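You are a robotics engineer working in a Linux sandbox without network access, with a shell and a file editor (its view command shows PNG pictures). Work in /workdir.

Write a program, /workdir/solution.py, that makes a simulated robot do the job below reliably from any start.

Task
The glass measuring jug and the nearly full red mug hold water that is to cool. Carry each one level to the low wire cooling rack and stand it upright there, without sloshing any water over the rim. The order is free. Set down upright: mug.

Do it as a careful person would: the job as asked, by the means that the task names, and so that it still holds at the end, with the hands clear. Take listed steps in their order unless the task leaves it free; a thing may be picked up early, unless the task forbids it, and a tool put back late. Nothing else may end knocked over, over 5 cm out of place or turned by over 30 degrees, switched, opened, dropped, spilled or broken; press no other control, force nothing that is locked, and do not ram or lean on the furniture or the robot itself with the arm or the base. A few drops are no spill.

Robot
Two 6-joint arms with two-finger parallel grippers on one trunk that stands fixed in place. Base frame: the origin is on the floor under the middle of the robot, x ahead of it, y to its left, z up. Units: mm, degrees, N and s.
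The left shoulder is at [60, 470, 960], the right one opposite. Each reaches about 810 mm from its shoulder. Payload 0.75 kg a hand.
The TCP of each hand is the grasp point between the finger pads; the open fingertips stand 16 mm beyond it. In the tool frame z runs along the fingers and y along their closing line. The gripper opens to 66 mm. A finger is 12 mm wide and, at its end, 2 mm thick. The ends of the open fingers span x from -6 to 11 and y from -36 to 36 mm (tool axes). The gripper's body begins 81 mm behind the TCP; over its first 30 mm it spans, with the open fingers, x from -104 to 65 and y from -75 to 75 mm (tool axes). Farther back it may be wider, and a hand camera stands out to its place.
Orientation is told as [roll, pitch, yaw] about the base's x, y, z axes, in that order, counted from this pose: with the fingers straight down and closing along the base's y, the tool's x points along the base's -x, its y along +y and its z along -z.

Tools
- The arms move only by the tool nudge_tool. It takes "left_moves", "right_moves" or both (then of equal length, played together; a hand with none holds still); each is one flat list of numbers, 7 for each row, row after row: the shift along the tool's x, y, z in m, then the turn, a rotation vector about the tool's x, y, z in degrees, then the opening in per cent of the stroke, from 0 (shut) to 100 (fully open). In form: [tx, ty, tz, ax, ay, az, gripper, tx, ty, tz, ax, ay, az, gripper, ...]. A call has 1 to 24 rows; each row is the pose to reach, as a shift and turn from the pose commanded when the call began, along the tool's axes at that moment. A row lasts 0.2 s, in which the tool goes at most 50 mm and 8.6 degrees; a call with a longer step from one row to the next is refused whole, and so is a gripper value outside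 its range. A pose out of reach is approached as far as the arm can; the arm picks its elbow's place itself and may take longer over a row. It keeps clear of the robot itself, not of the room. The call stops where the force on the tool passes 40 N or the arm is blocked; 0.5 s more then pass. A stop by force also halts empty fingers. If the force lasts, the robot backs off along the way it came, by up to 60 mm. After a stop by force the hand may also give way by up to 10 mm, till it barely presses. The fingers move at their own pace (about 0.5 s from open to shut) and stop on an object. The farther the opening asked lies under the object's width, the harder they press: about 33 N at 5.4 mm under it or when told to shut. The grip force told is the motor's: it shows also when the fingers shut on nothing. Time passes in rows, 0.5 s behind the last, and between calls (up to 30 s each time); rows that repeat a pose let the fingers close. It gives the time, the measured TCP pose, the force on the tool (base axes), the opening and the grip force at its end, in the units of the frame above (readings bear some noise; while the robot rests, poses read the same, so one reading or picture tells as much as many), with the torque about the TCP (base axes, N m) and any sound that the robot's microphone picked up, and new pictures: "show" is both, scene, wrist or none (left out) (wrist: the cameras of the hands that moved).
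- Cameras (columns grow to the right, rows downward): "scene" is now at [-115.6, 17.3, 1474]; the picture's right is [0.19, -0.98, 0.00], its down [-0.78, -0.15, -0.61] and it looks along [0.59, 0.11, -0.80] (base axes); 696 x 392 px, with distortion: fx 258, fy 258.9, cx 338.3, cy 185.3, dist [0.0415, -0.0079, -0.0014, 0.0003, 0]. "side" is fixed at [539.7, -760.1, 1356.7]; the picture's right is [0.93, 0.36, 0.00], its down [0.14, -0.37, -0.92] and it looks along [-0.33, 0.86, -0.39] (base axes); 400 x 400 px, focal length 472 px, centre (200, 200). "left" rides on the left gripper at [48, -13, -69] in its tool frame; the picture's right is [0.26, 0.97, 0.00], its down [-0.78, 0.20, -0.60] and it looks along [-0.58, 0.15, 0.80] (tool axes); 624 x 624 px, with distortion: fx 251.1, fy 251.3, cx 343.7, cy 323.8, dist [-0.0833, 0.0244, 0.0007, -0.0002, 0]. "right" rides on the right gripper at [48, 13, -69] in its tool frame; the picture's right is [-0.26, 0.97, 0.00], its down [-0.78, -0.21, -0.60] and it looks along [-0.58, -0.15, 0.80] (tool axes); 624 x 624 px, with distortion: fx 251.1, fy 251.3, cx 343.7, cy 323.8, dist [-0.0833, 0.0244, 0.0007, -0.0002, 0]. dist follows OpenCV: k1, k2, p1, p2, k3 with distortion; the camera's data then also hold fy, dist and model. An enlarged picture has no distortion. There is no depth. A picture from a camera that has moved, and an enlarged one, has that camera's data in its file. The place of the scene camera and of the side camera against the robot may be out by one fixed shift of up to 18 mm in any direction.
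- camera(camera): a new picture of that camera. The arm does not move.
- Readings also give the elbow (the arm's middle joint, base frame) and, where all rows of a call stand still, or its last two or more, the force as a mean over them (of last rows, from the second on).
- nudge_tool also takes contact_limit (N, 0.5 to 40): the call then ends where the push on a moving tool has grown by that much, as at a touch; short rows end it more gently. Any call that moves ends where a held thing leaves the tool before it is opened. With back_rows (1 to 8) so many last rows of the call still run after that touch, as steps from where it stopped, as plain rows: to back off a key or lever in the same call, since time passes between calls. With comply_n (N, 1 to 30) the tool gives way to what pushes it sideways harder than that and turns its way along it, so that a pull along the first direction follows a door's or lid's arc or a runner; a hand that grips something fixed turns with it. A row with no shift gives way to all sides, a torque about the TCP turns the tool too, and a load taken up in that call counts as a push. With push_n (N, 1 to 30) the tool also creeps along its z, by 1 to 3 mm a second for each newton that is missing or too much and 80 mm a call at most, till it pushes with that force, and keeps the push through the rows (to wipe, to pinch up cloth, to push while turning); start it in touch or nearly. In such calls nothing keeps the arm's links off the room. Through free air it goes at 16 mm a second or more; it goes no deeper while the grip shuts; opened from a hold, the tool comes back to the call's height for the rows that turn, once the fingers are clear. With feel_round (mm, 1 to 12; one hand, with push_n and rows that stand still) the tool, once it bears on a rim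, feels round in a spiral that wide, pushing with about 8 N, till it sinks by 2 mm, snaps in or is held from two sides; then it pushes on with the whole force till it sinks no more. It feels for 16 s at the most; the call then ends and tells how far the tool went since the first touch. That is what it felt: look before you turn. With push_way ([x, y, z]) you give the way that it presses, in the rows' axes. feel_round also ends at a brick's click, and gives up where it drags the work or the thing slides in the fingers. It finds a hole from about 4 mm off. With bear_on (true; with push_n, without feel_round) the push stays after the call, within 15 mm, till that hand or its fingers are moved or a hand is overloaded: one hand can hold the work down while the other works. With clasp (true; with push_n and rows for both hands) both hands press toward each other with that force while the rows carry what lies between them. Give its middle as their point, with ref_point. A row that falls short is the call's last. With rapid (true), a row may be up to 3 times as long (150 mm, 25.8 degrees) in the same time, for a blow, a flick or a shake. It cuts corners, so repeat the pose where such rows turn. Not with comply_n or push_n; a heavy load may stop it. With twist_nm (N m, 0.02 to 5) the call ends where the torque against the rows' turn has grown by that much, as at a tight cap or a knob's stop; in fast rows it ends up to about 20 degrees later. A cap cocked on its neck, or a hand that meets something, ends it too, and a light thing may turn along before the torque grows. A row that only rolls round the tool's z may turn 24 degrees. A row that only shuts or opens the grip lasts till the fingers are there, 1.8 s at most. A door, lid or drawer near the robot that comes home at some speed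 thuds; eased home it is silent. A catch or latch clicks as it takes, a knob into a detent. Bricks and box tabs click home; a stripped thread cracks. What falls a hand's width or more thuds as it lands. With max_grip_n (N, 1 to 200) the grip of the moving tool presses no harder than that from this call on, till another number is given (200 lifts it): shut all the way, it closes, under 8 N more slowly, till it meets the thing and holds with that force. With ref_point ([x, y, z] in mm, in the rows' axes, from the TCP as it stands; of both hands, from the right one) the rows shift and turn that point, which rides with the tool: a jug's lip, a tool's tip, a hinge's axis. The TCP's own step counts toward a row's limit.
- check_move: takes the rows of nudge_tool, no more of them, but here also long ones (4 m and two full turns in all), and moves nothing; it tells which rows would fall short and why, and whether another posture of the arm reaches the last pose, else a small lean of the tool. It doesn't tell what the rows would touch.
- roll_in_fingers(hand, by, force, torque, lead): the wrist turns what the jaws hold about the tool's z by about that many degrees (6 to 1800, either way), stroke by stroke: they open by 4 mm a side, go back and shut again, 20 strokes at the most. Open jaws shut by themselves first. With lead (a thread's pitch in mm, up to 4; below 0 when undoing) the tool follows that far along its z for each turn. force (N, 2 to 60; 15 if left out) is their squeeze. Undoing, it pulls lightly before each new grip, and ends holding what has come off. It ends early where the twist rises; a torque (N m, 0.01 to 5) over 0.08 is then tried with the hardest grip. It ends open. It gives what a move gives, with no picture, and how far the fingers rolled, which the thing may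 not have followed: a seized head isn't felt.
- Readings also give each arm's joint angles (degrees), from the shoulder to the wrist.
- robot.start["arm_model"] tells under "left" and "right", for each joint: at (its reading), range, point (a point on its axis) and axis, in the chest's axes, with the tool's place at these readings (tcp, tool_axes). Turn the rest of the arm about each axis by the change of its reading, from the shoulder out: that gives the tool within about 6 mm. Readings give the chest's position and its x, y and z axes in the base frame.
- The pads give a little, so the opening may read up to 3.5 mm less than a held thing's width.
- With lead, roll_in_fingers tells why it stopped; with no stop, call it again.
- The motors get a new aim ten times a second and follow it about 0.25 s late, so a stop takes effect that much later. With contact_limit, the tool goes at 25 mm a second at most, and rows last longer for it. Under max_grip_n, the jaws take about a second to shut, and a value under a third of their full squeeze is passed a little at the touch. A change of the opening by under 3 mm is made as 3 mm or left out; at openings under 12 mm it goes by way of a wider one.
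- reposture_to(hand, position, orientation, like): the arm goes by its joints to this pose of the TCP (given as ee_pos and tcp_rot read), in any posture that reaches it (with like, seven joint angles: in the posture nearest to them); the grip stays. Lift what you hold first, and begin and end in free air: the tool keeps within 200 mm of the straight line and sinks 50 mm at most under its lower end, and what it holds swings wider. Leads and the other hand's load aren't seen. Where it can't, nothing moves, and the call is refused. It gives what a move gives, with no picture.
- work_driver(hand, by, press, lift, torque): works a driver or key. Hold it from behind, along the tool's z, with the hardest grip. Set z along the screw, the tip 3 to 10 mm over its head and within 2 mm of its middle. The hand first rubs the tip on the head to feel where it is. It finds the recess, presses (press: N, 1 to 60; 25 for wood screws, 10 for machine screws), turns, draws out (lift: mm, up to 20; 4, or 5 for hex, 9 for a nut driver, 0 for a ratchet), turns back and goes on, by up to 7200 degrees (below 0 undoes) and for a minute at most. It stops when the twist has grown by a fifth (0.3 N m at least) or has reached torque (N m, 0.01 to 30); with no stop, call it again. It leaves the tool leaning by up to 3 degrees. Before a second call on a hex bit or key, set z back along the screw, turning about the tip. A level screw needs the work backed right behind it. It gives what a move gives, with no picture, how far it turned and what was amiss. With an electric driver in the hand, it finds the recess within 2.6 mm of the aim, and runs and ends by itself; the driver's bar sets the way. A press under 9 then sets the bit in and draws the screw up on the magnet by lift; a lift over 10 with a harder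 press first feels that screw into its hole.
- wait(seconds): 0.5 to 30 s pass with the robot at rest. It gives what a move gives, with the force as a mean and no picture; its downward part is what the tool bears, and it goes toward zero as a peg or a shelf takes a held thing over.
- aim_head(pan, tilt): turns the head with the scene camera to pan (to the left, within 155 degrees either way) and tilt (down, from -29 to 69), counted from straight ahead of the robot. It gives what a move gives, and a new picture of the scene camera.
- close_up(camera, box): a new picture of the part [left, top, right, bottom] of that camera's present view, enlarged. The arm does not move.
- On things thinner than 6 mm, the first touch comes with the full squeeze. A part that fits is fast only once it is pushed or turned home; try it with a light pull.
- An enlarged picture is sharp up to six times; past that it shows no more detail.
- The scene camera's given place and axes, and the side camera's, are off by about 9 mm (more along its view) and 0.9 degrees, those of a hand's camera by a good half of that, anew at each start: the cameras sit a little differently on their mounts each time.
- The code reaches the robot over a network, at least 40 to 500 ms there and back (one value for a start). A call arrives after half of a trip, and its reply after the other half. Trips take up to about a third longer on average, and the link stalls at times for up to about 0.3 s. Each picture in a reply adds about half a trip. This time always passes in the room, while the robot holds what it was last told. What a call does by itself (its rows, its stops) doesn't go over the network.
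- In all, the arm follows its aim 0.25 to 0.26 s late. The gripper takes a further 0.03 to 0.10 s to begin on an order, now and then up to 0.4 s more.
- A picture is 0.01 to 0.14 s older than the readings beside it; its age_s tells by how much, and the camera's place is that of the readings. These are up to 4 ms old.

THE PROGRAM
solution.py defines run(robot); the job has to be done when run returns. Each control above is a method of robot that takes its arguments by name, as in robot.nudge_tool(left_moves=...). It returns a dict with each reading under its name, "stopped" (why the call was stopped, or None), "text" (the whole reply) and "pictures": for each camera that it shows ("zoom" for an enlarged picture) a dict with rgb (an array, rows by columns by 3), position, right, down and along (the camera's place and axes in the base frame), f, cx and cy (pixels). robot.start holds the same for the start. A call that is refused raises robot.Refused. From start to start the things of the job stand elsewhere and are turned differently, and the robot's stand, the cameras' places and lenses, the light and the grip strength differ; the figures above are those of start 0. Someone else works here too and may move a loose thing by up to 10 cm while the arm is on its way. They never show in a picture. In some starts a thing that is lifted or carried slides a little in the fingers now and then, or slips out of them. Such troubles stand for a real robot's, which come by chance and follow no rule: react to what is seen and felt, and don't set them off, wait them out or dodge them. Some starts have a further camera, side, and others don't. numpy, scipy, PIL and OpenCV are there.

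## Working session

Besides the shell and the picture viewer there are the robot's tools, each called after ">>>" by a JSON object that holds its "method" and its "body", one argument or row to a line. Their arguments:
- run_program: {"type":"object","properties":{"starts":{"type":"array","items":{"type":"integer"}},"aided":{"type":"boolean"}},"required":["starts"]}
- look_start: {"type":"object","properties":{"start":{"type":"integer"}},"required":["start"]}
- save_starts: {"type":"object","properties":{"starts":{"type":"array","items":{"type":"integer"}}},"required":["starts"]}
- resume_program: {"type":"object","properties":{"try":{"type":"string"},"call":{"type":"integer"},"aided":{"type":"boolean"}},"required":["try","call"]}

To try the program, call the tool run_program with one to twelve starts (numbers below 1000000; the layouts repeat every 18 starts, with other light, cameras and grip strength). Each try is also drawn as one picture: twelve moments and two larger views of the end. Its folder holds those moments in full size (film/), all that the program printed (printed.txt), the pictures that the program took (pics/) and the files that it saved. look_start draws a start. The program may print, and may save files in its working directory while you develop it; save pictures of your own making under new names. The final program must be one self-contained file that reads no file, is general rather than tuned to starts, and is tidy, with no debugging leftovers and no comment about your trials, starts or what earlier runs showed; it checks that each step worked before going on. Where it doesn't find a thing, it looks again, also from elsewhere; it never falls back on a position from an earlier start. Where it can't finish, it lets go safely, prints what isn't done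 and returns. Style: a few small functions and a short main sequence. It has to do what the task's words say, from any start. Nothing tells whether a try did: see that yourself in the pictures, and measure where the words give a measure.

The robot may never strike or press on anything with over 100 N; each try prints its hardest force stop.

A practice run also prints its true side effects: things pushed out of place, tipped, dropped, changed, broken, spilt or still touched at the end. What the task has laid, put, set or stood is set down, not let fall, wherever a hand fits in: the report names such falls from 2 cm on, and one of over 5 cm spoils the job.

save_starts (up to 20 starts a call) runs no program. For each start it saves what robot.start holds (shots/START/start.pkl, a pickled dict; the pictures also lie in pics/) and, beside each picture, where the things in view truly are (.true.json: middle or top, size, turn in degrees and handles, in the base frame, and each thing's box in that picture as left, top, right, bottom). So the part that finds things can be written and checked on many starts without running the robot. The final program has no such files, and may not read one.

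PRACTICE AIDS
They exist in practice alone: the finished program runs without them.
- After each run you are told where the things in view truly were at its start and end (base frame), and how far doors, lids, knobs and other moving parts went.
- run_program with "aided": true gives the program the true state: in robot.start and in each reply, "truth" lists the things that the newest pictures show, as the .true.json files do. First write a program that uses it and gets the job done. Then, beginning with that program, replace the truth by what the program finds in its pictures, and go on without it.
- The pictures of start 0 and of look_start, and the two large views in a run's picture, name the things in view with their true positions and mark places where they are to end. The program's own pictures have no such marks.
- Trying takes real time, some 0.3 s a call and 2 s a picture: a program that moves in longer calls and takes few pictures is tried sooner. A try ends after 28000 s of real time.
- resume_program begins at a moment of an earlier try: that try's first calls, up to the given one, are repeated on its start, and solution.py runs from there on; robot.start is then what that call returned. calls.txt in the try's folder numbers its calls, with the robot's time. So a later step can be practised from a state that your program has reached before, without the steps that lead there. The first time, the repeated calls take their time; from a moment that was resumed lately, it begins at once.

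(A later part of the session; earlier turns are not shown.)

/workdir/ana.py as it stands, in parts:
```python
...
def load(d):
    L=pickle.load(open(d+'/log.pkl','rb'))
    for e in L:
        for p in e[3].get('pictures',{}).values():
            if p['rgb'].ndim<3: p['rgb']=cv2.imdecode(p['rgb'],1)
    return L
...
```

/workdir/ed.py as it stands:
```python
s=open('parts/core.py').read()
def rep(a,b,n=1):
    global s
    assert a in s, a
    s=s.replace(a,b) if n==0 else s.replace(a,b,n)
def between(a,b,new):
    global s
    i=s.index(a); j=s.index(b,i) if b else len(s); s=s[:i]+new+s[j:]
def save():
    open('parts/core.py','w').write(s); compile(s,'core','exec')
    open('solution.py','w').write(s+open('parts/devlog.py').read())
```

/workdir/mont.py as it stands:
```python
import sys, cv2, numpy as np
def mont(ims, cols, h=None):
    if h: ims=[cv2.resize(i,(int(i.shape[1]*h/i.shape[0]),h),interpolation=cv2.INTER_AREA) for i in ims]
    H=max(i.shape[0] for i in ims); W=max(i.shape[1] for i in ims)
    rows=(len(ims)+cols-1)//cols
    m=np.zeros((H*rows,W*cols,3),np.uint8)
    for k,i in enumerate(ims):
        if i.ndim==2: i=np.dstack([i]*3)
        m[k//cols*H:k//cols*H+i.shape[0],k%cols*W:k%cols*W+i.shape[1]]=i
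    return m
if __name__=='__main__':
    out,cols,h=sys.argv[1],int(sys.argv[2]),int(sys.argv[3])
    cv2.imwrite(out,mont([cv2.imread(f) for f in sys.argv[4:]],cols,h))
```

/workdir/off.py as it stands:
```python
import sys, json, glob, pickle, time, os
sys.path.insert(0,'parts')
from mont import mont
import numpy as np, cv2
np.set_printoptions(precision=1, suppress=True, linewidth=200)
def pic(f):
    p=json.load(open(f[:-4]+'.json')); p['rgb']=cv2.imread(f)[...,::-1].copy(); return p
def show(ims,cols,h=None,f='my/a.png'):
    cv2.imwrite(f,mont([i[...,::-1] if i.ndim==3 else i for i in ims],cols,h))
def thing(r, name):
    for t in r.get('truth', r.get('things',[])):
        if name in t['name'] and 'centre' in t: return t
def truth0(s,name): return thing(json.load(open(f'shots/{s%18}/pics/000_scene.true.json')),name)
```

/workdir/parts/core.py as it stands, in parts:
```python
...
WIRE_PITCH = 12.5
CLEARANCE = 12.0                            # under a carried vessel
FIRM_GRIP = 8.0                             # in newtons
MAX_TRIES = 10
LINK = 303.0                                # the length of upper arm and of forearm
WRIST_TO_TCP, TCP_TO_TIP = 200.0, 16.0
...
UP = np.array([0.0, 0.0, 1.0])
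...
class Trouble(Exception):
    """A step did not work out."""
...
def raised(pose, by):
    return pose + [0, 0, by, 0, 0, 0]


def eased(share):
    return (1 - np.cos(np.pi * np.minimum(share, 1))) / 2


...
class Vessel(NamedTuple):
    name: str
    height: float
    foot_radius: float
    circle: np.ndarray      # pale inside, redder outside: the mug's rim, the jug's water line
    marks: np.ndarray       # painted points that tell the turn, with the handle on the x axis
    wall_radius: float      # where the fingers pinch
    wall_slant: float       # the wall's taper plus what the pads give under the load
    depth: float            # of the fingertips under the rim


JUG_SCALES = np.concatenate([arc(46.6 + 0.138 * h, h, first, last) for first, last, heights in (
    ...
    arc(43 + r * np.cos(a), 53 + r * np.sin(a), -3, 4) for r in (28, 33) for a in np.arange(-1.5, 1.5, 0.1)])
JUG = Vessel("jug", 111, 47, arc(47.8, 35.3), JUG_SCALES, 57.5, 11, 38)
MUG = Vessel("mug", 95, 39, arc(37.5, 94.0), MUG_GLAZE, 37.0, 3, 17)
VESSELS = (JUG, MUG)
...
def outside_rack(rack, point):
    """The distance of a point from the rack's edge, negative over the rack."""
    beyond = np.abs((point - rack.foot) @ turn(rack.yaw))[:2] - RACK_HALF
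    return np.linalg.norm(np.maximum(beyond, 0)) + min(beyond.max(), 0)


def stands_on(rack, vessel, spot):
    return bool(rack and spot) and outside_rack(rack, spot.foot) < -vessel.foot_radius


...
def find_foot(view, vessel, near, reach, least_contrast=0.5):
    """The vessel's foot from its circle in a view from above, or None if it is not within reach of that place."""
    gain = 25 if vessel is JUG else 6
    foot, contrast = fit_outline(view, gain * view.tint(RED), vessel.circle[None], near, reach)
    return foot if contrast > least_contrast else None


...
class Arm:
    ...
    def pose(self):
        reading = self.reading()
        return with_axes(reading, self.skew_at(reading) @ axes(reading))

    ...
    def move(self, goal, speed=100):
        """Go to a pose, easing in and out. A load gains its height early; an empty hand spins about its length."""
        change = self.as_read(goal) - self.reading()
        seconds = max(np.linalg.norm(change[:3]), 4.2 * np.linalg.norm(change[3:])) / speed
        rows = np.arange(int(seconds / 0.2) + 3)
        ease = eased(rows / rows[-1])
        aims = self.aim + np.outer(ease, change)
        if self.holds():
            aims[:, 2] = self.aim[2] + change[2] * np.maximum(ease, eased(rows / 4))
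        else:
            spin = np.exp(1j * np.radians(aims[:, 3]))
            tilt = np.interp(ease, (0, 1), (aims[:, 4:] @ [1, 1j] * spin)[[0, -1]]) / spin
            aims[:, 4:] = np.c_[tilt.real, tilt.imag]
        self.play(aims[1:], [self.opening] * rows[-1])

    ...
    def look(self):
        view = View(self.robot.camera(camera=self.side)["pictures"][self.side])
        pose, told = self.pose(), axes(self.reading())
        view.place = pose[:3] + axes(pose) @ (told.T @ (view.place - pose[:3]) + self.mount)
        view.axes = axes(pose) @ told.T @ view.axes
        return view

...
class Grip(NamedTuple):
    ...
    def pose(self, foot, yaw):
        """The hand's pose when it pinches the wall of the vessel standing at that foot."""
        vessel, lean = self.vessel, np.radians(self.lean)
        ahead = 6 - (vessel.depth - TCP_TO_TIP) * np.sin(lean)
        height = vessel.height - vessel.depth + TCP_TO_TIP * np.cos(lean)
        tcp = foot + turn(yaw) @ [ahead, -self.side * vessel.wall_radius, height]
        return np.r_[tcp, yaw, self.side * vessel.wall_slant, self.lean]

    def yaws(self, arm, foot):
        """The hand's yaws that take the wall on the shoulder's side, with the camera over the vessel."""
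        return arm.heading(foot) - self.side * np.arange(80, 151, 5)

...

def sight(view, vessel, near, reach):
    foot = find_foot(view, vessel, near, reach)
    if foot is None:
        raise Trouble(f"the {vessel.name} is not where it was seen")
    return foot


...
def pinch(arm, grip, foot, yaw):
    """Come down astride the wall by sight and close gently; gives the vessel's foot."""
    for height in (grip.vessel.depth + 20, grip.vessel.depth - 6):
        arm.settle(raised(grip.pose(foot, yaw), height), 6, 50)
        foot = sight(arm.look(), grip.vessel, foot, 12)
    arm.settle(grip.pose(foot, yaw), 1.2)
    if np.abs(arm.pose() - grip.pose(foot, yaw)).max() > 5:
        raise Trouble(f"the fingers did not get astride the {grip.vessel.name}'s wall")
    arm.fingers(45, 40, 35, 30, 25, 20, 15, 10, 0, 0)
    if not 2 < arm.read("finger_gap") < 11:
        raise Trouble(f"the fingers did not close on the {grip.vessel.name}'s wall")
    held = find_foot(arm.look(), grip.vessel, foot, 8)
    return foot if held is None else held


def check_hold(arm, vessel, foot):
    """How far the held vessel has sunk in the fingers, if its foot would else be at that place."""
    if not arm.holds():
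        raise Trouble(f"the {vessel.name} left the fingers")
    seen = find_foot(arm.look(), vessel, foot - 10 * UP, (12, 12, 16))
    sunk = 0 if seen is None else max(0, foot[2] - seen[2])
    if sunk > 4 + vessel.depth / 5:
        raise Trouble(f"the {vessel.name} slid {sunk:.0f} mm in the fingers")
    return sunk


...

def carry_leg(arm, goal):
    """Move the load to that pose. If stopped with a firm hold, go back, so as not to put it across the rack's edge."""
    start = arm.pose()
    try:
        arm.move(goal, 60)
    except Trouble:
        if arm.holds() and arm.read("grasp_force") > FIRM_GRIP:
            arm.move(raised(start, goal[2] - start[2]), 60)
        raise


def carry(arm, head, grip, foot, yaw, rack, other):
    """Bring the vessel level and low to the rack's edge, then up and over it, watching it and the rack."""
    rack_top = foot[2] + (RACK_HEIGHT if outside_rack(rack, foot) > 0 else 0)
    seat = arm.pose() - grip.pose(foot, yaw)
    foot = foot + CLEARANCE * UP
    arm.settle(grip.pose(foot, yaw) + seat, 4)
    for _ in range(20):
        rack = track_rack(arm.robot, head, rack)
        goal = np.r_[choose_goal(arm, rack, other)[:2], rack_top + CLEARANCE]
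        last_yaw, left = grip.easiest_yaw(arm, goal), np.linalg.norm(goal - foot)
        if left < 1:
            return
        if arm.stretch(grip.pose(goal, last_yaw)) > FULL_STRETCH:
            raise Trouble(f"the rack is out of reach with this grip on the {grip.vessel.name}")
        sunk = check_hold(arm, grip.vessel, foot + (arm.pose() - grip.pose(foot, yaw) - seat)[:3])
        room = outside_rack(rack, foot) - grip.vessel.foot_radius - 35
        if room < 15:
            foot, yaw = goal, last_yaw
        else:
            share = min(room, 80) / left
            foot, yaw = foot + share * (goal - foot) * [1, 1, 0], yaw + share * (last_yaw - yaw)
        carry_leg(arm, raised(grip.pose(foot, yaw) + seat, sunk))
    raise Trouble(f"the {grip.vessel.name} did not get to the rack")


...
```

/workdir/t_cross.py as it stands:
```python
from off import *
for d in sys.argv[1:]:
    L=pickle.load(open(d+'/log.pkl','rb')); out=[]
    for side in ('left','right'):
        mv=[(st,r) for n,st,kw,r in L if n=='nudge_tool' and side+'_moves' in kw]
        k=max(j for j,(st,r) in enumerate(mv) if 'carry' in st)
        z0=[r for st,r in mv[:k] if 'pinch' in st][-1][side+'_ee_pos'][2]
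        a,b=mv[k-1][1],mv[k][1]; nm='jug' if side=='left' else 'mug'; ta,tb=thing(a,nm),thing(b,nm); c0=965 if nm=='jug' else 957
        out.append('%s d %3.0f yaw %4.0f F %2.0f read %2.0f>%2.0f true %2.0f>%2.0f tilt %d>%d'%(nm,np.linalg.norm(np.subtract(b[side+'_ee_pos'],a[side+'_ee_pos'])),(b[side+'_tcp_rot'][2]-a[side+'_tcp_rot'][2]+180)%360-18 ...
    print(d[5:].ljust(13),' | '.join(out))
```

```bash
cd /workdir && python3 - <<'E'
from ed import *
rep('''CLEARANCE = 12.0                            # under a carried vessel
''','''CLEARANCE = 12.0                            # between a carried vessel and the counter
CARRY_SPEED, CROSSING_SPEED = 60, 150       # the rack's edge, where a slip would tip the vessel, is crossed briskly
''')
rep('''    depth: float            # of the fingertips under the rim
''','''    depth: float            # of the fingertips under the rim
    headroom: float         # between its foot and the rack when it is carried over it
''')
rep("57.5, 11, 38)","57.5, 11, 38, 17)")
rep("37.0, 3, 17)","37.0, 3, 17, 12)")
rep("outside_rack(rack, spot.foot) < -vessel.foot_radius","outside_rack(rack, spot.foot) < -vessel.foot_radius - 15")
rep("seconds = max(np.linalg.norm(change[:3]), 4.2 * np.linalg.norm(change[3:])) / speed",
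    "seconds = max(np.linalg.norm(change[:3]) / speed, 4.2 * np.linalg.norm(change[3:]) / min(speed, 100))")
rep("eased(rows / 4))","eased(rows * speed / 225))")
rep('''def sight(view, vessel, near, reach):
    foot = find_foot(view, vessel, near, reach)
''','''def sight(view, vessel, *where):
    foot = find_foot(view, vessel, *where)
''')
rep('''    held = find_foot(arm.look(), grip.vessel, foot, 8)
    return foot if held is None else held
''','''    return sight(arm.look(), grip.vessel, foot, 8, HELD_CONTRAST)
''')
rep('''    seen = find_foot(arm.look(), vessel, foot - 10 * UP, (12, 12, 16))
    sunk = 0 if seen is None else max(0, foot[2] - seen[2])
''','''    sunk = max(0, foot[2] - sight(arm.look(), vessel, foot - 10 * UP, (12, 12, 16), HELD_CONTRAST)[2])
''')
rep('''MAX_TRIES = 10
''','''HELD_CONTRAST = 0.25                        # enough for a circle that the fingers partly hide
MAX_TRIES = 10
''')
rep("def carry_leg(arm, goal):","def carry_leg(arm, goal, speed):")
rep("        arm.move(goal, 60)","        arm.move(goal, speed)")
rep("goal[2] - start[2]), 60)","goal[2] - start[2]), CARRY_SPEED)")
rep("rack_top + CLEARANCE]","rack_top + grip.vessel.headroom]")
between("        if room < 15:","    raise Trouble(f\"the {grip.vessel.name} did not get",'''        if room < 15:
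            foot, speed = goal, CROSSING_SPEED
        else:
            foot, speed = foot + min(room, 80) / left * (goal - foot) * [1, 1, 0], CARRY_SPEED
        yaw = min(grip.yaws(arm, foot), key=lambda option: abs(option - last_yaw))
        carry_leg(arm, raised(grip.pose(foot, yaw) + seat, sunk), speed)
''')
rep('''def sight(view, vessel, *where):
    foot = find_foot(view, vessel, *where)
''','''def sight(view, vessel, near, reach, least_contrast=0.5):
    foot = find_foot(view, vessel, near, reach, least_contrast)
''')
save()
E
awk 'length>120{print FILENAME": "FNR}' parts/core.py; diff final_v2.py parts/core.py; grep -h -A1 "pinch>settle" runs/034_*/notes.txt runs/027_*/notes.txt runs/01[56]_*/notes.txt | grep fit_outline | awk '{print $NF}' | sort -n | head -12 | paste -sd' '
```

```text
19c19,20
< CLEARANCE = 12.0                            # under a carried vessel
---
> CLEARANCE = 12.0                            # between a carried vessel and the counter
> CARRY_SPEED, CROSSING_SPEED = 60, 150       # the rack's edge, where a slip would tip the vessel, is crossed briskly
20a22
> HELD_CONTRAST = 0.25                        # enough for a circle that the fingers partly hide
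93a96
>     headroom: float         # between its foot and the rack when it is carried over it
101,102c104,105
< JUG = Vessel("jug", 111, 47, arc(47.8, 35.3), JUG_SCALES, 57.5, 11, 38)
< MUG = Vessel("mug", 95, 39, arc(37.5, 94.0), MUG_GLAZE, 37.0, 3, 17)
---
> JUG = Vessel("jug", 111, 47, arc(47.8, 35.3), JUG_SCALES, 57.5, 11, 38, 17)
> MUG = Vessel("mug", 95, 39, arc(37.5, 94.0), MUG_GLAZE, 37.0, 3, 17, 12)
119c122
<     return bool(rack and spot) and outside_rack(rack, spot.foot) < -vessel.foot_radius
---
>     return bool(rack and spot) and outside_rack(rack, spot.foot) < -vessel.foot_radius - 15
379c382
<         seconds = max(np.linalg.norm(change[:3]), 4.2 * np.linalg.norm(change[3:])) / speed
---
>         seconds = max(np.linalg.norm(change[:3]) / speed, 4.2 * np.linalg.norm(change[3:]) / min(speed, 100))
384c387
<             aims[:, 2] = self.aim[2] + change[2] * np.maximum(ease, eased(rows / 4))
---
>             aims[:, 2] = self.aim[2] + change[2] * np.maximum(ease, eased(rows * speed / 225))
480,481c483,484
< def sight(view, vessel, near, reach):
<     foot = find_foot(view, vessel, near, reach)
---
> def sight(view, vessel, near, reach, least_contrast=0.5):
>     foot = find_foot(view, vessel, near, reach, least_contrast)
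548,549c551
<     held = find_foot(arm.look(), grip.vessel, foot, 8)
<     return foot if held is None else held
---
>     return sight(arm.look(), grip.vessel, foot, 8, HELD_CONTRAST)
556,557c558
<     seen = find_foot(arm.look(), vessel, foot - 10 * UP, (12, 12, 16))
<     sunk = 0 if seen is None else max(0, foot[2] - seen[2])
---
>     sunk = max(0, foot[2] - sight(arm.look(), vessel, foot - 10 * UP, (12, 12, 16), HELD_CONTRAST)[2])
567c568
< def carry_leg(arm, goal):
---
> def carry_leg(arm, goal, speed):
571c572
<         arm.move(goal, 60)
---
>         arm.move(goal, speed)
574c575
<             arm.move(raised(start, goal[2] - start[2]), 60)
---
>             arm.move(raised(start, goal[2] - start[2]), CARRY_SPEED)
586c587
<         goal = np.r_[choose_goal(arm, rack, other)[:2], rack_top + CLEARANCE]
---
>         goal = np.r_[choose_goal(arm, rack, other)[:2], rack_top + grip.vessel.headroom]
595c596
<             foot, yaw = goal, last_yaw
---
>             foot, speed = goal, CROSSING_SPEED
597,599c598,600
<             share = min(room, 80) / left
<             foot, yaw = foot + share * (goal - foot) * [1, 1, 0], yaw + share * (last_yaw - yaw)
<         carry_leg(arm, raised(grip.pose(foot, yaw) + seat, sunk))
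---
>             foot, speed = foot + min(room, 80) / left * (goal - foot) * [1, 1, 0], CARRY_SPEED
>         yaw = min(grip.yaws(arm, foot), key=lambda option: abs(option - last_yaw))
>         carry_leg(arm, raised(grip.pose(foot, yaw) + seat, sunk), speed)
0.67 0.67 0.68 0.69 0.70 0.70 0.71 0.71 0.72 0.72 0.73 0.73
```

>>> {"method": "run_program", "body": {
  "starts": [306,307,308,309,310,311,312,313,314],
  "aided": true
}}

```text
start 306: the program ran to its end; ended at 140 s after 102 calls; force stops 0; side effects: none; picture: runs/059_start306/film.png
truly, at the start (base frame, mm): glass measuring jug middle [439.0, 465.0, 965.0], turned 78.0 degrees; cooling rack top [429.0, 82.0, 928.0], turned -94.0 degrees; mug middle [408.0, -295.0, 957.0], turned 147.0 degrees; cooling rack middle [429.0, 82.0, 919.0], turned -94.0 degrees
truly, at the end (base frame, mm): glass measuring jug middle [378.0, 178.0, 983.0], turned 66.0 degrees; cooling rack top [429.0, 82.0, 928.0], turned -94.0 degrees; mug middle [352.0, -14.0, 975.0], turned 176.0 degrees; near left burner knob middle [671.0, -569.0, 926.0], turned to 0.0 degrees (shut 0.0, open 200.0)
truly, parts that move: near left burner knob turns from 0 (shut) to 200 (open) degrees: 0 at the start, 0 to 0 on the way, 0 at the end; stand mixer whisk turns from 0 (shut) to 360 (open) degrees: 0 at the start, 0 to 0 on the way, 0 at the end; stand mixer speed dial turns from 0 (shut) to 180 (open) degrees: 0 at the start, 0 to 0 on the way, 0 at the end; near right burner knob turns from 0 (shut) to 200 (open) degrees: 0 at the start, 0 to 0 on the way, 0 at the end

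start 307: the program ran to its end; ended at 189 s after 128 calls; force stops 0; side effects: cooling rack was pushed out of place; picture: runs/059_start307/film.png
truly, at the start (base frame, mm): glass measuring jug middle [365.0, 503.0, 965.0], turned 108.0 degrees; cooling rack top [374.0, 133.0, 928.0], turned -85.0 degrees; mug middle [440.0, -171.0, 957.0], turned -123.0 degrees; cooling rack middle [374.0, 133.0, 919.0], turned -85.0 degrees; near left burner knob middle [621.0, -569.0, 926.0], turned to 0.0 degrees (shut 0.0, open 200.0); milk pan middle [710.0, -365.0, 973.0], turned 45.0 degrees
truly, at the end (base frame, mm): glass measuring jug middle [337.0, 102.0, 983.0], turned 80.0 degrees; cooling rack top [388.0, 13.0, 928.0], turned -83.0 degrees; mug middle [369.0, -100.0, 975.0], turned -92.0 degrees; near left burner knob middle [621.0, -569.0, 926.0], turned to 0.0 degrees (shut 0.0, open 200.0); clear bowl cover middle [710.0, 641.0, 1142.0], turned -90.0 degrees; stand mixer whisk middle [710.0, 647.0, 1314.0], turned to 0.0 degrees (shut 0.0, open 360.0); steel mixer bowl middle [718.0, 616.0, 1029.0], turned -71.0 degrees
truly, parts that move: near left burner knob turns from 0 (shut) to 200 (open) degrees: 0 at the start, 0 to 0 on the way, 0 at the end; stand mixer whisk turns from 0 (shut) to 360 (open) degrees: 0 at the start, 0 to 0 on the way, 0 at the end; stand mixer speed dial turns from 0 (shut) to 180 (open) degrees: 0 at the start, 0 to 0 on the way, 0 at the end
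transfer: the jug slid 20 mm in the fingers

start 308: the program ran to its end; ended at 146 s after 94 calls; force stops 0; side effects: none; picture: runs/059_start308/film.png
truly, at the start (base frame, mm): glass measuring jug middle [372.0, 383.0, 965.0], turned -104.0 degrees; cooling rack top [436.0, -29.0, 928.0], turned 103.0 degrees; mug middle [524.0, -373.0, 957.0], turned 170.0 degrees; cooling rack middle [436.0, -29.0, 919.0], turned 103.0 degrees
truly, at the end (base frame, mm): glass measuring jug middle [401.0, 51.0, 983.0], turned -112.0 degrees; cooling rack top [436.0, -29.0, 928.0], turned 103.0 degrees; mug middle [421.0, -159.0, 975.0], turned 173.0 degrees
truly, parts that move: stand mixer whisk turns from 0 (shut) to 360 (open) degrees: 0 at the start, 0 to 0 on the way, 0 at the end; near left burner knob turns from 0 (shut) to 200 (open) degrees: 0 at the start, 0 to 0 on the way, 0 at the end; near right burner knob turns from 0 (shut) to 200 (open) degrees: 0 at the start, 0 to 0 on the way, 0 at the end; far right burner knob turns from 0 (shut) to 200 (open) degrees: 0 at the start, 0 to 0 on the way, 0 at the end

start 309: the program ran to its end; ended at 217 s after 125 calls; force stops 0; side effects: spilled 28 ml or g; something was spilt; picture: runs/059_start309/film.png
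truly, at the start (base frame, mm): glass measuring jug middle [392.0, 449.0, 965.0], turned 135.0 degrees; cooling rack top [403.0, 30.0, 928.0], turned -87.0 degrees; mug middle [467.0, -265.0, 957.0], turned -5.0 degrees; cooling rack middle [403.0, 30.0, 919.0], turned -87.0 degrees
truly, at the end (base frame, mm): glass measuring jug middle [337.0, 129.0, 983.0], turned 73.0 degrees; cooling rack top [403.0, 30.0, 928.0], turned -87.0 degrees; mug middle [364.0, -63.0, 975.0], turned -2.0 degrees; clear bowl cover middle [710.0, 591.0, 1142.0], turned -90.0 degrees; near left burner knob middle [621.0, -619.0, 926.0], turned to 0.0 degrees (shut 0.0, open 200.0); stand mixer whisk middle [710.0, 597.0, 1314.0], turned to 0.0 degrees (shut 0.0, open 360.0); steel mixer bowl middle [718.0, 566.0, 1029.0], turned -71.0 degrees
truly, parts that move: stand mixer whisk turns from 0 (shut) to 360 (open) degrees: 0 at the start, 0 to 0 on the way, 0 at the end; near left burner knob turns from 0 (shut) to 200 (open) degrees: 0 at the start, 0 to 0 on the way, 0 at the end; stand mixer speed dial turns from 0 (shut) to 180 (open) degrees: 0 at the start, 0 to 0 on the way, 0 at the end; near right burner knob turns from 0 (shut) to 200 (open) degrees: 0 at the start, 0 to 0 on the way, 0 at the end
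transfer: stopped in row 5 (right hand): the held thing left the tool; the commanded pose is now the measured one

start 310: the program ran to its end; ended at 130 s after 93 calls; force stops 0; side effects: none; picture: runs/059_start310/film.png
truly, at the start (base frame, mm): glass measuring jug middle [480.0, 365.0, 965.0], turned 160.0 degrees; cooling rack top [450.0, 0.0, 928.0], turned -90.0 degrees; mug middle [370.0, -313.0, 957.0], turned -171.0 degrees; cooling rack middle [450.0, 0.0, 919.0], turned -90.0 degrees
truly, at the end (base frame, mm): glass measuring jug middle [424.0, 105.0, 983.0], turned 89.0 degrees; cooling rack top [450.0, 0.0, 928.0], turned -90.0 degrees; mug middle [406.0, -77.0, 975.0], turned -166.0 degrees
truly, parts that move: stand mixer whisk turns from 0 (shut) to 360 (open) degrees: 0 at the start, 0 to 0 on the way, 0 at the end; stand mixer speed dial turns from 0 (shut) to 180 (open) degrees: 0 at the start, 0 to 0 on the way, 0 at the end; near left burner knob turns from 0 (shut) to 200 (open) degrees: 0 at the start, 0 to 0 on the way, 0 at the end

start 311: the program ran to its end; ended at 159 s after 102 calls; force stops 0; side effects: none; picture: runs/059_start311/film.png
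truly, at the start (base frame, mm): glass measuring jug middle [429.0, 333.0, 965.0], turned 162.0 degrees; cooling rack top [392.0, 9.0, 928.0], turned -95.0 degrees; mug middle [449.0, -438.0, 957.0], turned -159.0 degrees; cooling rack middle [392.0, 9.0, 919.0], turned -95.0 degrees
truly, at the end (base frame, mm): glass measuring jug middle [356.0, 108.0, 983.0], turned 167.0 degrees; cooling rack top [392.0, 9.0, 928.0], turned -95.0 degrees; mug middle [321.0, -119.0, 975.0], turned -87.0 degrees; clear bowl cover middle [710.0, 541.0, 1142.0], turned -90.0 degrees; stand mixer speed dial middle [655.0, 762.0, 1080.0], turned to 0.0 degrees (shut 0.0, open 180.0); near left burner knob middle [621.0, -669.0, 926.0], turned to 0.0 degrees (shut 0.0, open 200.0); stand mixer whisk middle [710.0, 547.0, 1314.0], turned to 0.0 degrees (shut 0.0, open 360.0); milk pan middle [710.0, -465.0, 973.0], turned 45.0 degrees; steel mixer bowl middle [719.0, 516.0, 1029.0], turned -71.0 degrees
truly, parts that move: stand mixer speed dial turns from 0 (shut) to 180 (open) degrees: 0 at the start, 0 to 0 on the way, 0 at the end; stand mixer whisk turns from 0 (shut) to 360 (open) degrees: 0 at the start, 0 to 0 on the way, 0 at the end; near left burner knob turns from 0 (shut) to 200 (open) degrees: 0 at the start, 0 to 0 on the way, 0 at the end; near right burner knob turns from 0 (shut) to 200 (open) degrees: 0 at the start, 0 to 0 on the way, 0 at the end

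start 312: the program ran to its end; ended at 124 s after 96 calls; force stops 0; side effects: none; picture: runs/059_start312/film.png
truly, at the start (base frame, mm): glass measuring jug middle [390.0, 424.0, 965.0], turned 9.0 degrees; cooling rack top [469.0, 24.0, 928.0], turned 93.0 degrees; mug middle [408.0, -329.0, 957.0], turned -89.0 degrees; cooling rack middle [469.0, 24.0, 919.0], turned 93.0 degrees
truly, at the end (base frame, mm): glass measuring jug middle [394.0, 139.0, 983.0], turned 10.0 degrees; cooling rack top [469.0, 24.0, 928.0], turned 93.0 degrees; mug middle [432.0, -93.0, 975.0], turned -87.0 degrees
truly, parts that move: stand mixer whisk turns from 0 (shut) to 360 (open) degrees: 0 at the start, 0 to 0 on the way, 0 at the end; stand mixer speed dial turns from 0 (shut) to 180 (open) degrees: 0 at the start, 0 to 0 on the way, 0 at the end

start 313: the program ran to its end; ended at 151 s after 98 calls; force stops 0; side effects: none; picture: runs/059_start313/film.png
truly, at the start (base frame, mm): glass measuring jug middle [458.0, 317.0, 965.0], turned 63.0 degrees; cooling rack top [453.0, -72.0, 928.0], turned -99.0 degrees; mug middle [523.0, -404.0, 957.0], turned 74.0 degrees; cooling rack middle [453.0, -72.0, 919.0], turned -99.0 degrees; stand mixer plug middle [640.0, 828.0, 1090.0], turned 0.0 degrees; stand mixer speed dial middle [705.0, 662.0, 1080.0], turned to 0.0 degrees (shut 0.0, open 180.0)
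truly, at the end (base frame, mm): glass measuring jug middle [407.0, 38.0, 983.0], turned 62.0 degrees; cooling rack top [453.0, -72.0, 928.0], turned -99.0 degrees; mug middle [386.0, -138.0, 975.0], turned 80.0 degrees; stand mixer speed dial middle [705.0, 662.0, 1080.0], turned to 0.0 degrees (shut 0.0, open 180.0); stand mixer plug middle [640.0, 828.0, 1090.0], turned 0.0 degrees
truly, parts that move: stand mixer speed dial turns from 0 (shut) to 180 (open) degrees: 0 at the start, 0 to 0 on the way, 0 at the end; stand mixer whisk turns from 0 (shut) to 360 (open) degrees: 0 at the start, 0 to 0 on the way, 0 at the end; stand mixer head turns from 0 (shut) to 58 (open) degrees: 58 at the start, 58 to 58 on the way, 58 at the end; near left burner knob turns from 0 (shut) to 200 (open) degrees: 0 at the start, 0 to 0 on the way, 0 at the end; near right burner knob turns from 0 (shut) to 200 (open) degrees: 0 at the start, 0 to 0 on the way, 0 at the end

start 314: the program ran to its end; ended at 491 s after 283 calls; force stops 0; side effects: none; picture: runs/059_start314/film.png
truly, at the start (base frame, mm): glass measuring jug middle [517.0, 370.0, 965.0], turned 90.0 degrees; cooling rack top [435.0, 34.0, 928.0], turned -77.0 degrees; mug middle [511.0, -264.0, 957.0], turned -92.0 degrees; cooling rack middle [435.0, 34.0, 919.0], turned -77.0 degrees
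truly, at the end (base frame, mm): glass measuring jug middle [329.0, 93.0, 983.0], turned 60.0 degrees; cooling rack top [435.0, 34.0, 928.0], turned -77.0 degrees; mug middle [400.0, -113.0, 975.0], turned -74.0 degrees
truly, parts that move: near left burner knob turns from 0 (shut) to 200 (open) degrees: 0 at the start, 0 to 0 on the way, 0 at the end; stand mixer whisk turns from 0 (shut) to 360 (open) degrees: 0 at the start, 0 to 0 on the way, 0 at the end; stand mixer speed dial turns from 0 (shut) to 180 (open) degrees: 0 at the start, 0 to 0 on the way, 0 at the end; near right burner knob turns from 0 (shut) to 200 (open) degrees: 0 at the start, 0 to 0 on the way, 0 at the end
transfer: the fingers did not close on the mug's wall
transfer: the fingers did not close on the mug's wall
transfer: the fingers did not close on the mug's wall
transfer: the mug slid 13 mm in the fingers
transfer: the mug slid 28 mm in the fingers
transfer: the fingers did not close on the mug's wall
transfer: the fingers did not close on the mug's wall
```

```bash
cd /workdir && cp final_v2.py solution.py; python3 t_cross.py runs/059_*; echo; grep -A16 -m1 "l transfer>pinch>fingers" runs/059_start307/notes.txt | cut -c1-170; echo; grep -A10 -m1 "r transfer>pinch>fingers" runs/059_start309/notes.txt | cut -c1-250; echo; grep -B24 -A3 -m1 "r transfer>pinch>fingers" runs/059_start314/notes.txt | cut -c1-170; grep -E "choose_grip|find_up|pinch>fingers|r carry" runs/059_start314/notes.txt | cut -c1-170
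```

```text
059_start306  jug d 180 yaw    1 F 18 read 12>36 true 15>38 tilt 3>3 | mug d 174 yaw    7 F 29 read 14>28 true 16>29 tilt 2>1
059_start307  jug d 132 yaw  -15 F 20 read 11>34 true 12>37 tilt 2>3 | mug d 147 yaw   29 F 26 read 10>26 true 10>26 tilt 1>0
059_start308  jug d 186 yaw    1 F 29 read 11>37 true  7>24 tilt 3>2 | mug d 179 yaw    2 F 26 read  6>37 true  7>33 tilt 1>2
059_start309  jug d 181 yaw    1 F 20 read 22>45 true 12>29 tilt 1>2 | mug d 174 yaw   -0 F 24 read 10>29 true  9>30 tilt 1>1
059_start310  jug d 183 yaw   -0 F 24 read 14>35 true 18>39 tilt 3>1 | mug d 174 yaw   -0 F 28 read 14>26 true 15>26 tilt 2>1
059_start311  jug d 187 yaw    2 F 22 read 14>35 true 14>35 tilt 1>2 | mug d 207 yaw   -3 F 22 read 12>34 true 10>32 tilt 2>1
059_start312  jug d 179 yaw    1 F 23 read 21>43 true 13>33 tilt 2>3 | mug d 175 yaw    0 F 25 read 13>27 true 14>29 tilt 0>1
059_start313  jug d 178 yaw   -2 F 28 read 11>28 true 13>31 tilt 2>2 | mug d 227 yaw    0 F 22 read 10>36 true 10>37 tilt 2>1
059_start314  jug d 265 yaw   -5 F 24 read 10>34 true 12>34 tilt 1>2 | mug d 181 yaw    1 F 23 read  9>29 true  9>30 tilt 0>1

#21 34s l transfer>pinch>fingers [301.7 518.4 996.7] j [-23 126  72  62] |F| 6 Fz 6 gap 5.1  [364. 503. 966.] 108.0 tilt 1
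    fit_outline [358.3 513.9 909. ] d [-0.6  0.2  0.2] c 0.61
#23 36s l carry>settle>move [ 300.7  519.4 1005. ] j [-23 124  75  63] |F| 17 Fz -16 gap 5.1  [362. 504. 974.] 108.0 tilt 1
    find_rack kept
    fit_outline [356.7 514.3 917.7] d [-0.6 -0.6 10.4] c 0.65
#26 39s l carry>carry_leg>move [ 297.1  454.4 1012.4] j [-26 125  75  63] |F| 7 Fz 0 gap 4.2  [355. 421. 979.] 89.0 tilt 7
    find_rack kept
    fit_outline [352.1 437.5 919.1] d [1.6 2.2 4.4] c 0.65
#29 42s l carry>carry_leg>move [ 291.9  268.4 1035.9] j [-15 112  74 108] |F| 18 Fz -9 gap 5.0  [344. 243. 978.] 84.0 tilt 15
    fit_outline [398.4  38.  908.2] d [12.4  0.  -1.8] c 0.13
    find_rack Spot(foot=array([398.4,  38. , 910. ]), yaw=np.float64(96.75)) NEW
    fit_outline [354.  260.2 928.6] d [ 9.6 13.2 -9.6] c 0.36
#32 45s l attempt>set_down>move [ 291.7  267.3 1033.5] j [-15 112  73 108] |F| 11 Fz 10 gap 5.0  [345. 241. 977.] 85.0 tilt 14
#33 46s l attempt>set_down>move [ 291.1  267.4 1032.5] j [-15 112  73 109] |F| 11 Fz 9 gap 4.8  [345. 241. 976.] 85.0 tilt 14
#34 47s l attempt>set_down>move [ 291.6  267.8 1029.2] j [-15 113  72 109] |F| 11 Fz 10 gap 4.8  [346. 240. 975.] 85.0 tilt 12
#35 49s l attempt>set_down>move [ 291.9  268.7 1027.1] j [-15 113  72 108] |F| 13 Fz 12 gap 4.6  [347. 241. 973.] 85.0 tilt 11
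#36 50s l attempt>set_down>move [ 292.1  269.5 1024.8] j [-15 114  71 108] |F| 12 Fz 10 gap 4.6  [347. 241. 972.] 85.0 tilt 10

#68 118s r transfer>pinch>fingers [ 448.8 -303.7 1005.6] j [   6   92   71 -161] |F| 10 Fz 8 gap 5.4  [ 467. -266.  958.] -5.0 tilt 1
    fit_outline [ 454.2 -266.6  914.2] d [ 0.6 -1.2  0.6] c 0.60
#70 121s r carry>settle>move [ 448.5 -304.1 1013.2] j [   6   91   73 -161] |F| 15 Fz -14 gap 5.4  [ 466. -267.  965.] -4.0 tilt 1
#71 122s r carry>settle>move [ 449.3 -304.5 1018.2] j [   6   90   74 -161] |F| 15 Fz -14 gap 5.4  [ 467. -268.  970.] -5.0 tilt 1
    find_rack kept
    fit_outline [ 454.7 -267.6  927.2] d [ 0.  -0.2 10.4] c 0.61
#74 125s r carry>carry_leg>move [ 434.4 -272.9 1016.4] j [   6   91   73 -158] |F| 19 Fz -1 gap 5.4  [ 452. -235.  968.] -3.0 tilt 1
    find_rack kept
    fit_outline [ 438.  -235.8  923.4] d [-0.8 -0.2  8.4] c 0.58
#77 129s r carry>carry_leg>move [ 378.5 -169.4 1046.9] j [   8   82   78 -138] |F| 7 Fz 4 gap 0.0 stopped in row 5 (right hand): the held thing left the tool; the commanded pose is now the measured one [ 438. -221.  957.] -5.0 tilt 0
#78 131s r let_go>settle>move [ 378.2 -169.3 1053.8] j [   8   81   80 -138] |F| 13 Fz -8 gap 0.0  [ 438. -221.  957.] -5.0 tilt 0

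#44 73s l attempt>let_go>fingers [ 294.6  144.9 1016.3] j [  1  97  70 113] |F| 3 Fz -0 gap 33.0  [329.  93. 983.] 60.0 tilt 0
#45 76s l let_go>settle>move [ 294.   143.8 1066.6] j [  1  88  80 112] |F| 13 Fz -10 gap 33.0  [329.  93. 983.] 60.0 tilt 0
    fit_outline [344.6 110.  926.4] d [ 50.6 -33.8   6.4] c 0.68
    find_yaw 224
#47 79s l attempt>park>move [ 277.7  167.3 1113.1] j [ -3  85  88 112] |F| 10 Fz -10 gap 33.0  [329.  93. 983.] 60.0 tilt 0
#48 84s l park>settle>move [ 300.5  540.4 1181.8] j [-16  83 112 -15] |F| 18 Fz -14 gap 66.0  [329.  93. 983.] 60.0 tilt 0
    find_rack kept
    match_vessel jug [304.6  92.3 928. ] 240 0.81
    match_vessel mug [ 479.4 -246.8  910. ] 272 0.96
    choose_grip 1 lean 8 yaw -77 goal [391.1 -93.3 928. ] stretch 485 514
#55 94s r inspect>look_down>move [ 480.  -289.5 1141.3] j [14 59 96 93] |F| 22 Fz -12 gap 66.0  [ 511. -264.  957.] -92.0 tilt 0
    fit_outline [ 514.  -243.4  911.8] d [34.6  3.4  1.8] c 0.95
    find_yaw 264
    choose_grip 1 lean 8 yaw -78 goal [391.1 -93.3 928. ] stretch 515 514
#57 98s r inspect>look_down>move [ 516.7 -310.8 1121.9] j [15 62 87 87] |F| 8 Fz 7 gap 66.0  [ 511. -264.  957.] -92.0 tilt 0
#59 100s r inspect>look_down>move [ 507.7 -260.3 1066.6] j [19 65 85 93] |F| 7 Fz 6 gap 66.0  [ 511. -264.  957.] -92.0 tilt 0
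    fit_outline [  0.2   0.2 -16.4] d [  0.2   0.2 -16.4] c 0.47
    find_up [ 0.3 -1. ]
    fit_outline [ 513.4 -244.2  928.2] d [-0.6 -0.8 16.4] c 0.97
#62 105s r pinch>settle>move [ 479.5 -257.8 1057.3] j [ 19  64  91 102] |F| 10 Fz -8 gap 66.0  [ 511. -264.  957.] -92.0 tilt 0
    fit_outline [ 514.2 -242.6  926.8] d [ 0.8  1.6 -1.4] c 0.85
#64 108s r pinch>settle>move [ 478.4 -254.8 1030.4] j [ 19  70  86 102] |F| 22 Fz 6 gap 66.0  [ 511. -264.  957.] -92.0 tilt 0
    fit_outline [ 513.6 -242.2  926.4] d [-0.6  0.4 -0.4] c 0.80
#66 110s r pinch>settle>move [ 477.4 -255.  1020.8] j [ 18  72  84 101] |F| 22 Fz 5 gap 66.0  [ 511. -264.  957.] -92.0 tilt 0
#67 113s r transfer>pinch>fingers [ 477.2 -254.3 1022.5] j [ 18  72  84 101] |F| 16 Fz 3 gap 0.0  [ 516. -264.  957.] -87.0 tilt 0
#68 115s r let_go>settle>move [ 478.2 -253.8 1055.8] j [ 18  65  90 101] |F| 22 Fz -10 gap 0.0  [ 516. -264.  957.] -87.0 tilt 0
    fit_outline [ 517.6 -242.4  926.6] d [39.4 11.4  6.6] c 0.65
    find_yaw 64
    choose_grip -1 lean 8 yaw 65 goal [342.9 111.1 928. ] stretch 418 436
    choose_grip -1 lean 8 yaw 87 goal [342.9 111.1 928. ] stretch 421 436
    find_up [ 2.2 -5. ]
#23 43s l transfer>pinch>fingers [461.8 394.2 999. ] j [ 4 96 69 94] |F| 3 Fz -1 gap 5.1  [519. 370. 965.] 89.0 tilt 0
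    choose_grip 1 lean 8 yaw -77 goal [391.1 -93.3 928. ] stretch 485 514
    choose_grip 1 lean 8 yaw -78 goal [391.1 -93.3 928. ] stretch 515 514
    find_up [ 0.3 -1. ]
#67 113s r transfer>pinch>fingers [ 477.2 -254.3 1022.5] j [ 18  72  84 101] |F| 16 Fz 3 gap 0.0  [ 516. -264.  957.] -87.0 tilt 0
    choose_grip 1 lean 8 yaw -99 goal [391.1 -93.3 928. ] stretch 521 513
    choose_grip 1 lean 8 yaw -79 goal [391.1 -93.3 928. ] stretch 524 513
    find_up [ 0.2 -0.3]
#92 157s r transfer>pinch>fingers [ 484.5 -254.1 1024.4] j [ 19  70  84 101] |F| 9 Fz -1 gap 0.0  [ 516. -264.  957.] -87.0 tilt 0
    choose_grip 1 lean 8 yaw -94 goal [391.1 -93.3 928. ] stretch 523 513
    choose_grip 1 lean 8 yaw -79 goal [391.1 -93.3 928. ] stretch 524 513
    find_up [-0.1  0.5]
#117 200s r transfer>pinch>fingers [ 484.1 -254.1 1026.2] j [ 19  70  84 101] |F| 10 Fz -0 gap 0.0  [ 516. -264.  957.] -87.0 tilt 0
    choose_grip 1 lean 8 yaw -93 goal [391.1 -93.3 928. ] stretch 524 514
    choose_grip 1 lean 8 yaw -79 goal [391.1 -93.3 928. ] stretch 525 514
    find_up [ 0.  -0.6]
#142 245s r transfer>pinch>fingers [ 482.2 -256.7 1019.6] j [ 19  71  84 101] |F| 10 Fz 3 gap 4.1  [ 521. -259.  958.] -77.0 tilt 1
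#144 247s r carry>settle>move [ 482.5 -256.7 1030.2] j [ 19  69  86 101] |F| 25 Fz -13 gap 4.2  [ 513. -260.  962.] -76.0 tilt 11
    choose_grip 1 lean 8 yaw -78 goal [391.1 -93.3 928. ] stretch 529 513
    choose_grip 1 lean 8 yaw -78 goal [391.1 -93.3 928. ] stretch 525 513
    find_up [-0.   0.5]
#179 306s r transfer>pinch>fingers [ 484.2 -250.9 1017.2] j [ 20  70  84 101] |F| 10 Fz -1 gap 3.7  [ 525. -256.  958.] -75.0 tilt 0
#181 308s r carry>settle>move [ 484.6 -250.4 1031.5] j [ 20  67  86 101] |F| 23 Fz -14 gap 4.8  [ 514. -258.  964.] -74.0 tilt 15
    choose_grip 1 lean 8 yaw -77 goal [391.1 -93.3 928. ] stretch 509 514
    choose_grip 1 lean 8 yaw -77 goal [391.1 -93.3 928. ] stretch 506 514
    find_up [-0.1  0.1]
#211 358s r transfer>pinch>fingers [ 464.9 -249.4 1031.5] j [ 16  73  84 101] |F| 8 Fz -1 gap 0.0  [ 500. -261.  957.] -74.0 tilt 0
    choose_grip -1 lean 8 yaw 178 goal [391.1 -93.3 928. ] stretch 521 513
    choose_grip 1 lean 8 yaw -74 goal [391.1 -93.3 928. ] stretch 508 513
    find_up [ 0.1 -0. ]
#237 415s r transfer>pinch>fingers [ 463.4 -253.1 1025.3] j [16 74 84 97] |F| 7 Fz -3 gap 0.0  [ 500. -261.  957.] -74.0 tilt 0
    choose_grip 1 lean 8 yaw -92 goal [391.1 -93.3 928. ] stretch 510 514
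    choose_grip 1 lean 8 yaw -77 goal [391.1 -93.3 928. ] stretch 513 514
    find_up [-0.  -0.2]
#261 457s r transfer>pinch>fingers [ 459.4 -258.1 1006.7] j [ 15  80  79 100] |F| 7 Fz 7 gap 3.9  [ 499. -262.  958.] -75.0 tilt 0
#263 459s r carry>settle>move [ 458.4 -258.3 1015.4] j [ 15  78  82 100] |F| 8 Fz -8 gap 3.9  [ 499. -262.  966.] -75.0 tilt 0
#266 463s r carry>carry_leg>move [ 358.  -109.5 1035.5] j [ 16  72  83 124] |F| 23 Fz -12 gap 3.9  [ 400. -114.  987.] -74.0 tilt 1
```

```bash
cd /workdir && cat > t_felt.py <<'E'
from off import *
for d in sys.argv[1:]:
    L=pickle.load(open(d+'/log.pkl','rb')); cur=None; out=[]
    for n,st,kw,r in L:
        if n=='nudge_tool': sd='left' if 'left_moves' in kw else 'right'
        else:
            if cur and 'check_hold' in st and sd+'_grasp_force' in r: cur['s'].append('(F%.0f)'%r[sd+'_grasp_force'])
            continue
        name='jug' if sd=='left' else 'mug'; t=thing(r,name)
        if 'pinch' in st and 'fingers' in st and t:
            cur=dict(name=name,z0=r[sd+'_ee_pos'][2]-t['centre'][2],s=['g%.1f F%.0f'%(r[sd+'_finger_gap'],r[sd+'_grasp_force'])],m=0); out.append(cur)
        elif cur and 'carry' in st and t:
            s=r[sd+'_ee_pos'][2]-t['centre'][2]-cur['z0']; cur['m']=max(cur['m'],s)
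            cur['s'].append('| %dr s%.0f t%d g%.1f F%.0f%s'%(len(kw[sd+'_moves'])//7,s,t['tilt'],r[sd+'_finger_gap'],r[sd+'_grasp_force'],' OUT' if r['stopped'] else ''))
    for c in out:
        if c['m']>4.5: print(d[5:],c['name'],*c['s'])
E
python3 t_felt.py runs/059_* runs/034_* runs/027_start100 runs/016_* runs/014_start1[24] | cut -c1-230; ls runs/059_start314/pics | grep right.png | head -8
```

```text
059_start307 jug g5.1 F33 | 4r s0 t1 g5.1 F33 | 7r s3 t7 g4.2 F33 | 8r s27 t15 g5.0 F34
059_start308 jug g4.4 F30 | 4r s1 t2 g4.4 F30 | 8r s6 t2 g3.7 F30 | 7r s5 t3 g3.7 F30 | 8r s14 t2 g4.1 F30
059_start308 mug g5.1 F30 | 4r s0 t1 g5.1 F30 | 7r s0 t1 g5.1 F30 | 7r s5 t2 g5.4 F30
059_start309 jug g4.3 F25 | 4r s12 t0 g3.8 F24 | 21r s10 t0 g3.8 F25 | 6r s11 t1 g3.8 F25 | 8r s17 t2 g4.2 F24
059_start309 mug g5.4 F25 | 4r s1 t1 g5.4 F25 | 2r s1 t1 g5.4 F25 | 5r s1 t1 g5.4 F25 | 8r s42 t0 g0.0 F20 OUT
059_start312 jug g5.0 F26 | 4r s1 t2 g5.0 F26 | 8r s11 t2 g5.0 F26 | 4r s10 t2 g5.0 F26 | 7r s12 t3 g5.0 F26
059_start314 mug g4.1 F26 | 4r s7 t11 g4.2 F25
059_start314 mug g3.7 F25 | 4r s8 t15 g4.8 F26
034_start204 jug g4.8 F30 | 4r s0 t2 g4.8 F30 | 8r s0 t2 g4.8 F30 | 4r s0 t2 g4.8 F30 | 16r s5 t5 g4.6 F30
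034_start210 jug g4.8 F33 | 4r s1 t1 g4.8 F33 | 2r s1 t0 g4.8 F32 | 8r s1 t1 g4.8 F33 | 8r s3 t0 g4.8 F33 | 5r s3 t1 g4.8 F32 | 16r s7 t2 g4.8 F33
027_start100 jug g5.1 F33 | 4r s7 t3 g4.3 F33 | 8r s8 t2 g4.3 F33 | 5r s11 t3 g3.5 F33 | 9r s48 t0 g0.0 F25
027_start100 jug g5.5 F33 | 4r s0 t1 g5.1 F33 | 2r s-0 t2 g5.1 F33 | 14r s18 t4 g4.7 F33
016_start12 jug g4.9 F24 | 4r s2 t2 g5.1 F24 | 3r s2 t2 g5.1 F24 | 9r s20 t1 g4.9 F24
016_start12 jug g5.1 F24 | 4r s0 t1 g5.1 F24 | 3r s0 t1 g5.1 F24 | 10r s4 t2 g4.6 F24 | 8r s5 t2 g4.8 F24 | 20r s7 t3 g4.8 F24
016_start14 mug g4.7 F21 | 4r s1 t0 g4.7 F22 | 8r s21 t0 g0.0 F17 OUT
016_start14 mug g5.0 F21 | 4r s5 t5 g5.0 F21 | 2r s5 t5 g5.0 F21
016_start14 mug g5.4 F21 | 4r s12 t3 g5.4 F21
016_start16 mug g7.9 F24 | 4r s4 t3 g7.2 F24 | 3r s5 t5 g6.7 F23 | 7r s5 t5 g6.7 F23 | 16r s8 t4 g6.7 F23
014_start12 jug g4.4 F24 | 4r s1 t2 g4.6 F24 | 3r s1 t2 g4.8 F24 | 11r s16 t0 g4.4 F24
014_start12 jug g5.3 F24 | 4r s0 t1 g5.1 F24 | 3r s0 t1 g5.1 F24 | 12r s15 t1 g4.9 F24
014_start12 jug g4.9 F24 | 4r s-1 t1 g4.8 F24 | 3r s-1 t1 g4.8 F24 | 9r s2 t2 g4.2 F24 | 5r s1 t1 g4.2 F24 | 23r s20 t0 g4.1 F24
014_start14 jug g4.3 F21 | 4r s0 t2 g4.3 F21 | 3r s1 t2 g4.3 F21 | 9r s0 t1 g4.3 F21 | 5r s1 t2 g4.3 F21 | 20r s5 t3 g4.0 F21
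014_start14 mug g6.1 F21 | 4r s2 t1 g6.1 F20 | 2r s2 t2 g6.1 F22 | 10r s2 t2 g6.1 F21 | 4r s2 t2 g6.1 F20 | 5r s2 t2 g6.1 F21 | 18r s12 t4 g4.0 F21
000_right.png
066_right.png
069_right.png
071_right.png
074_right.png
075_right.png
077_right.png
080_right.png
```

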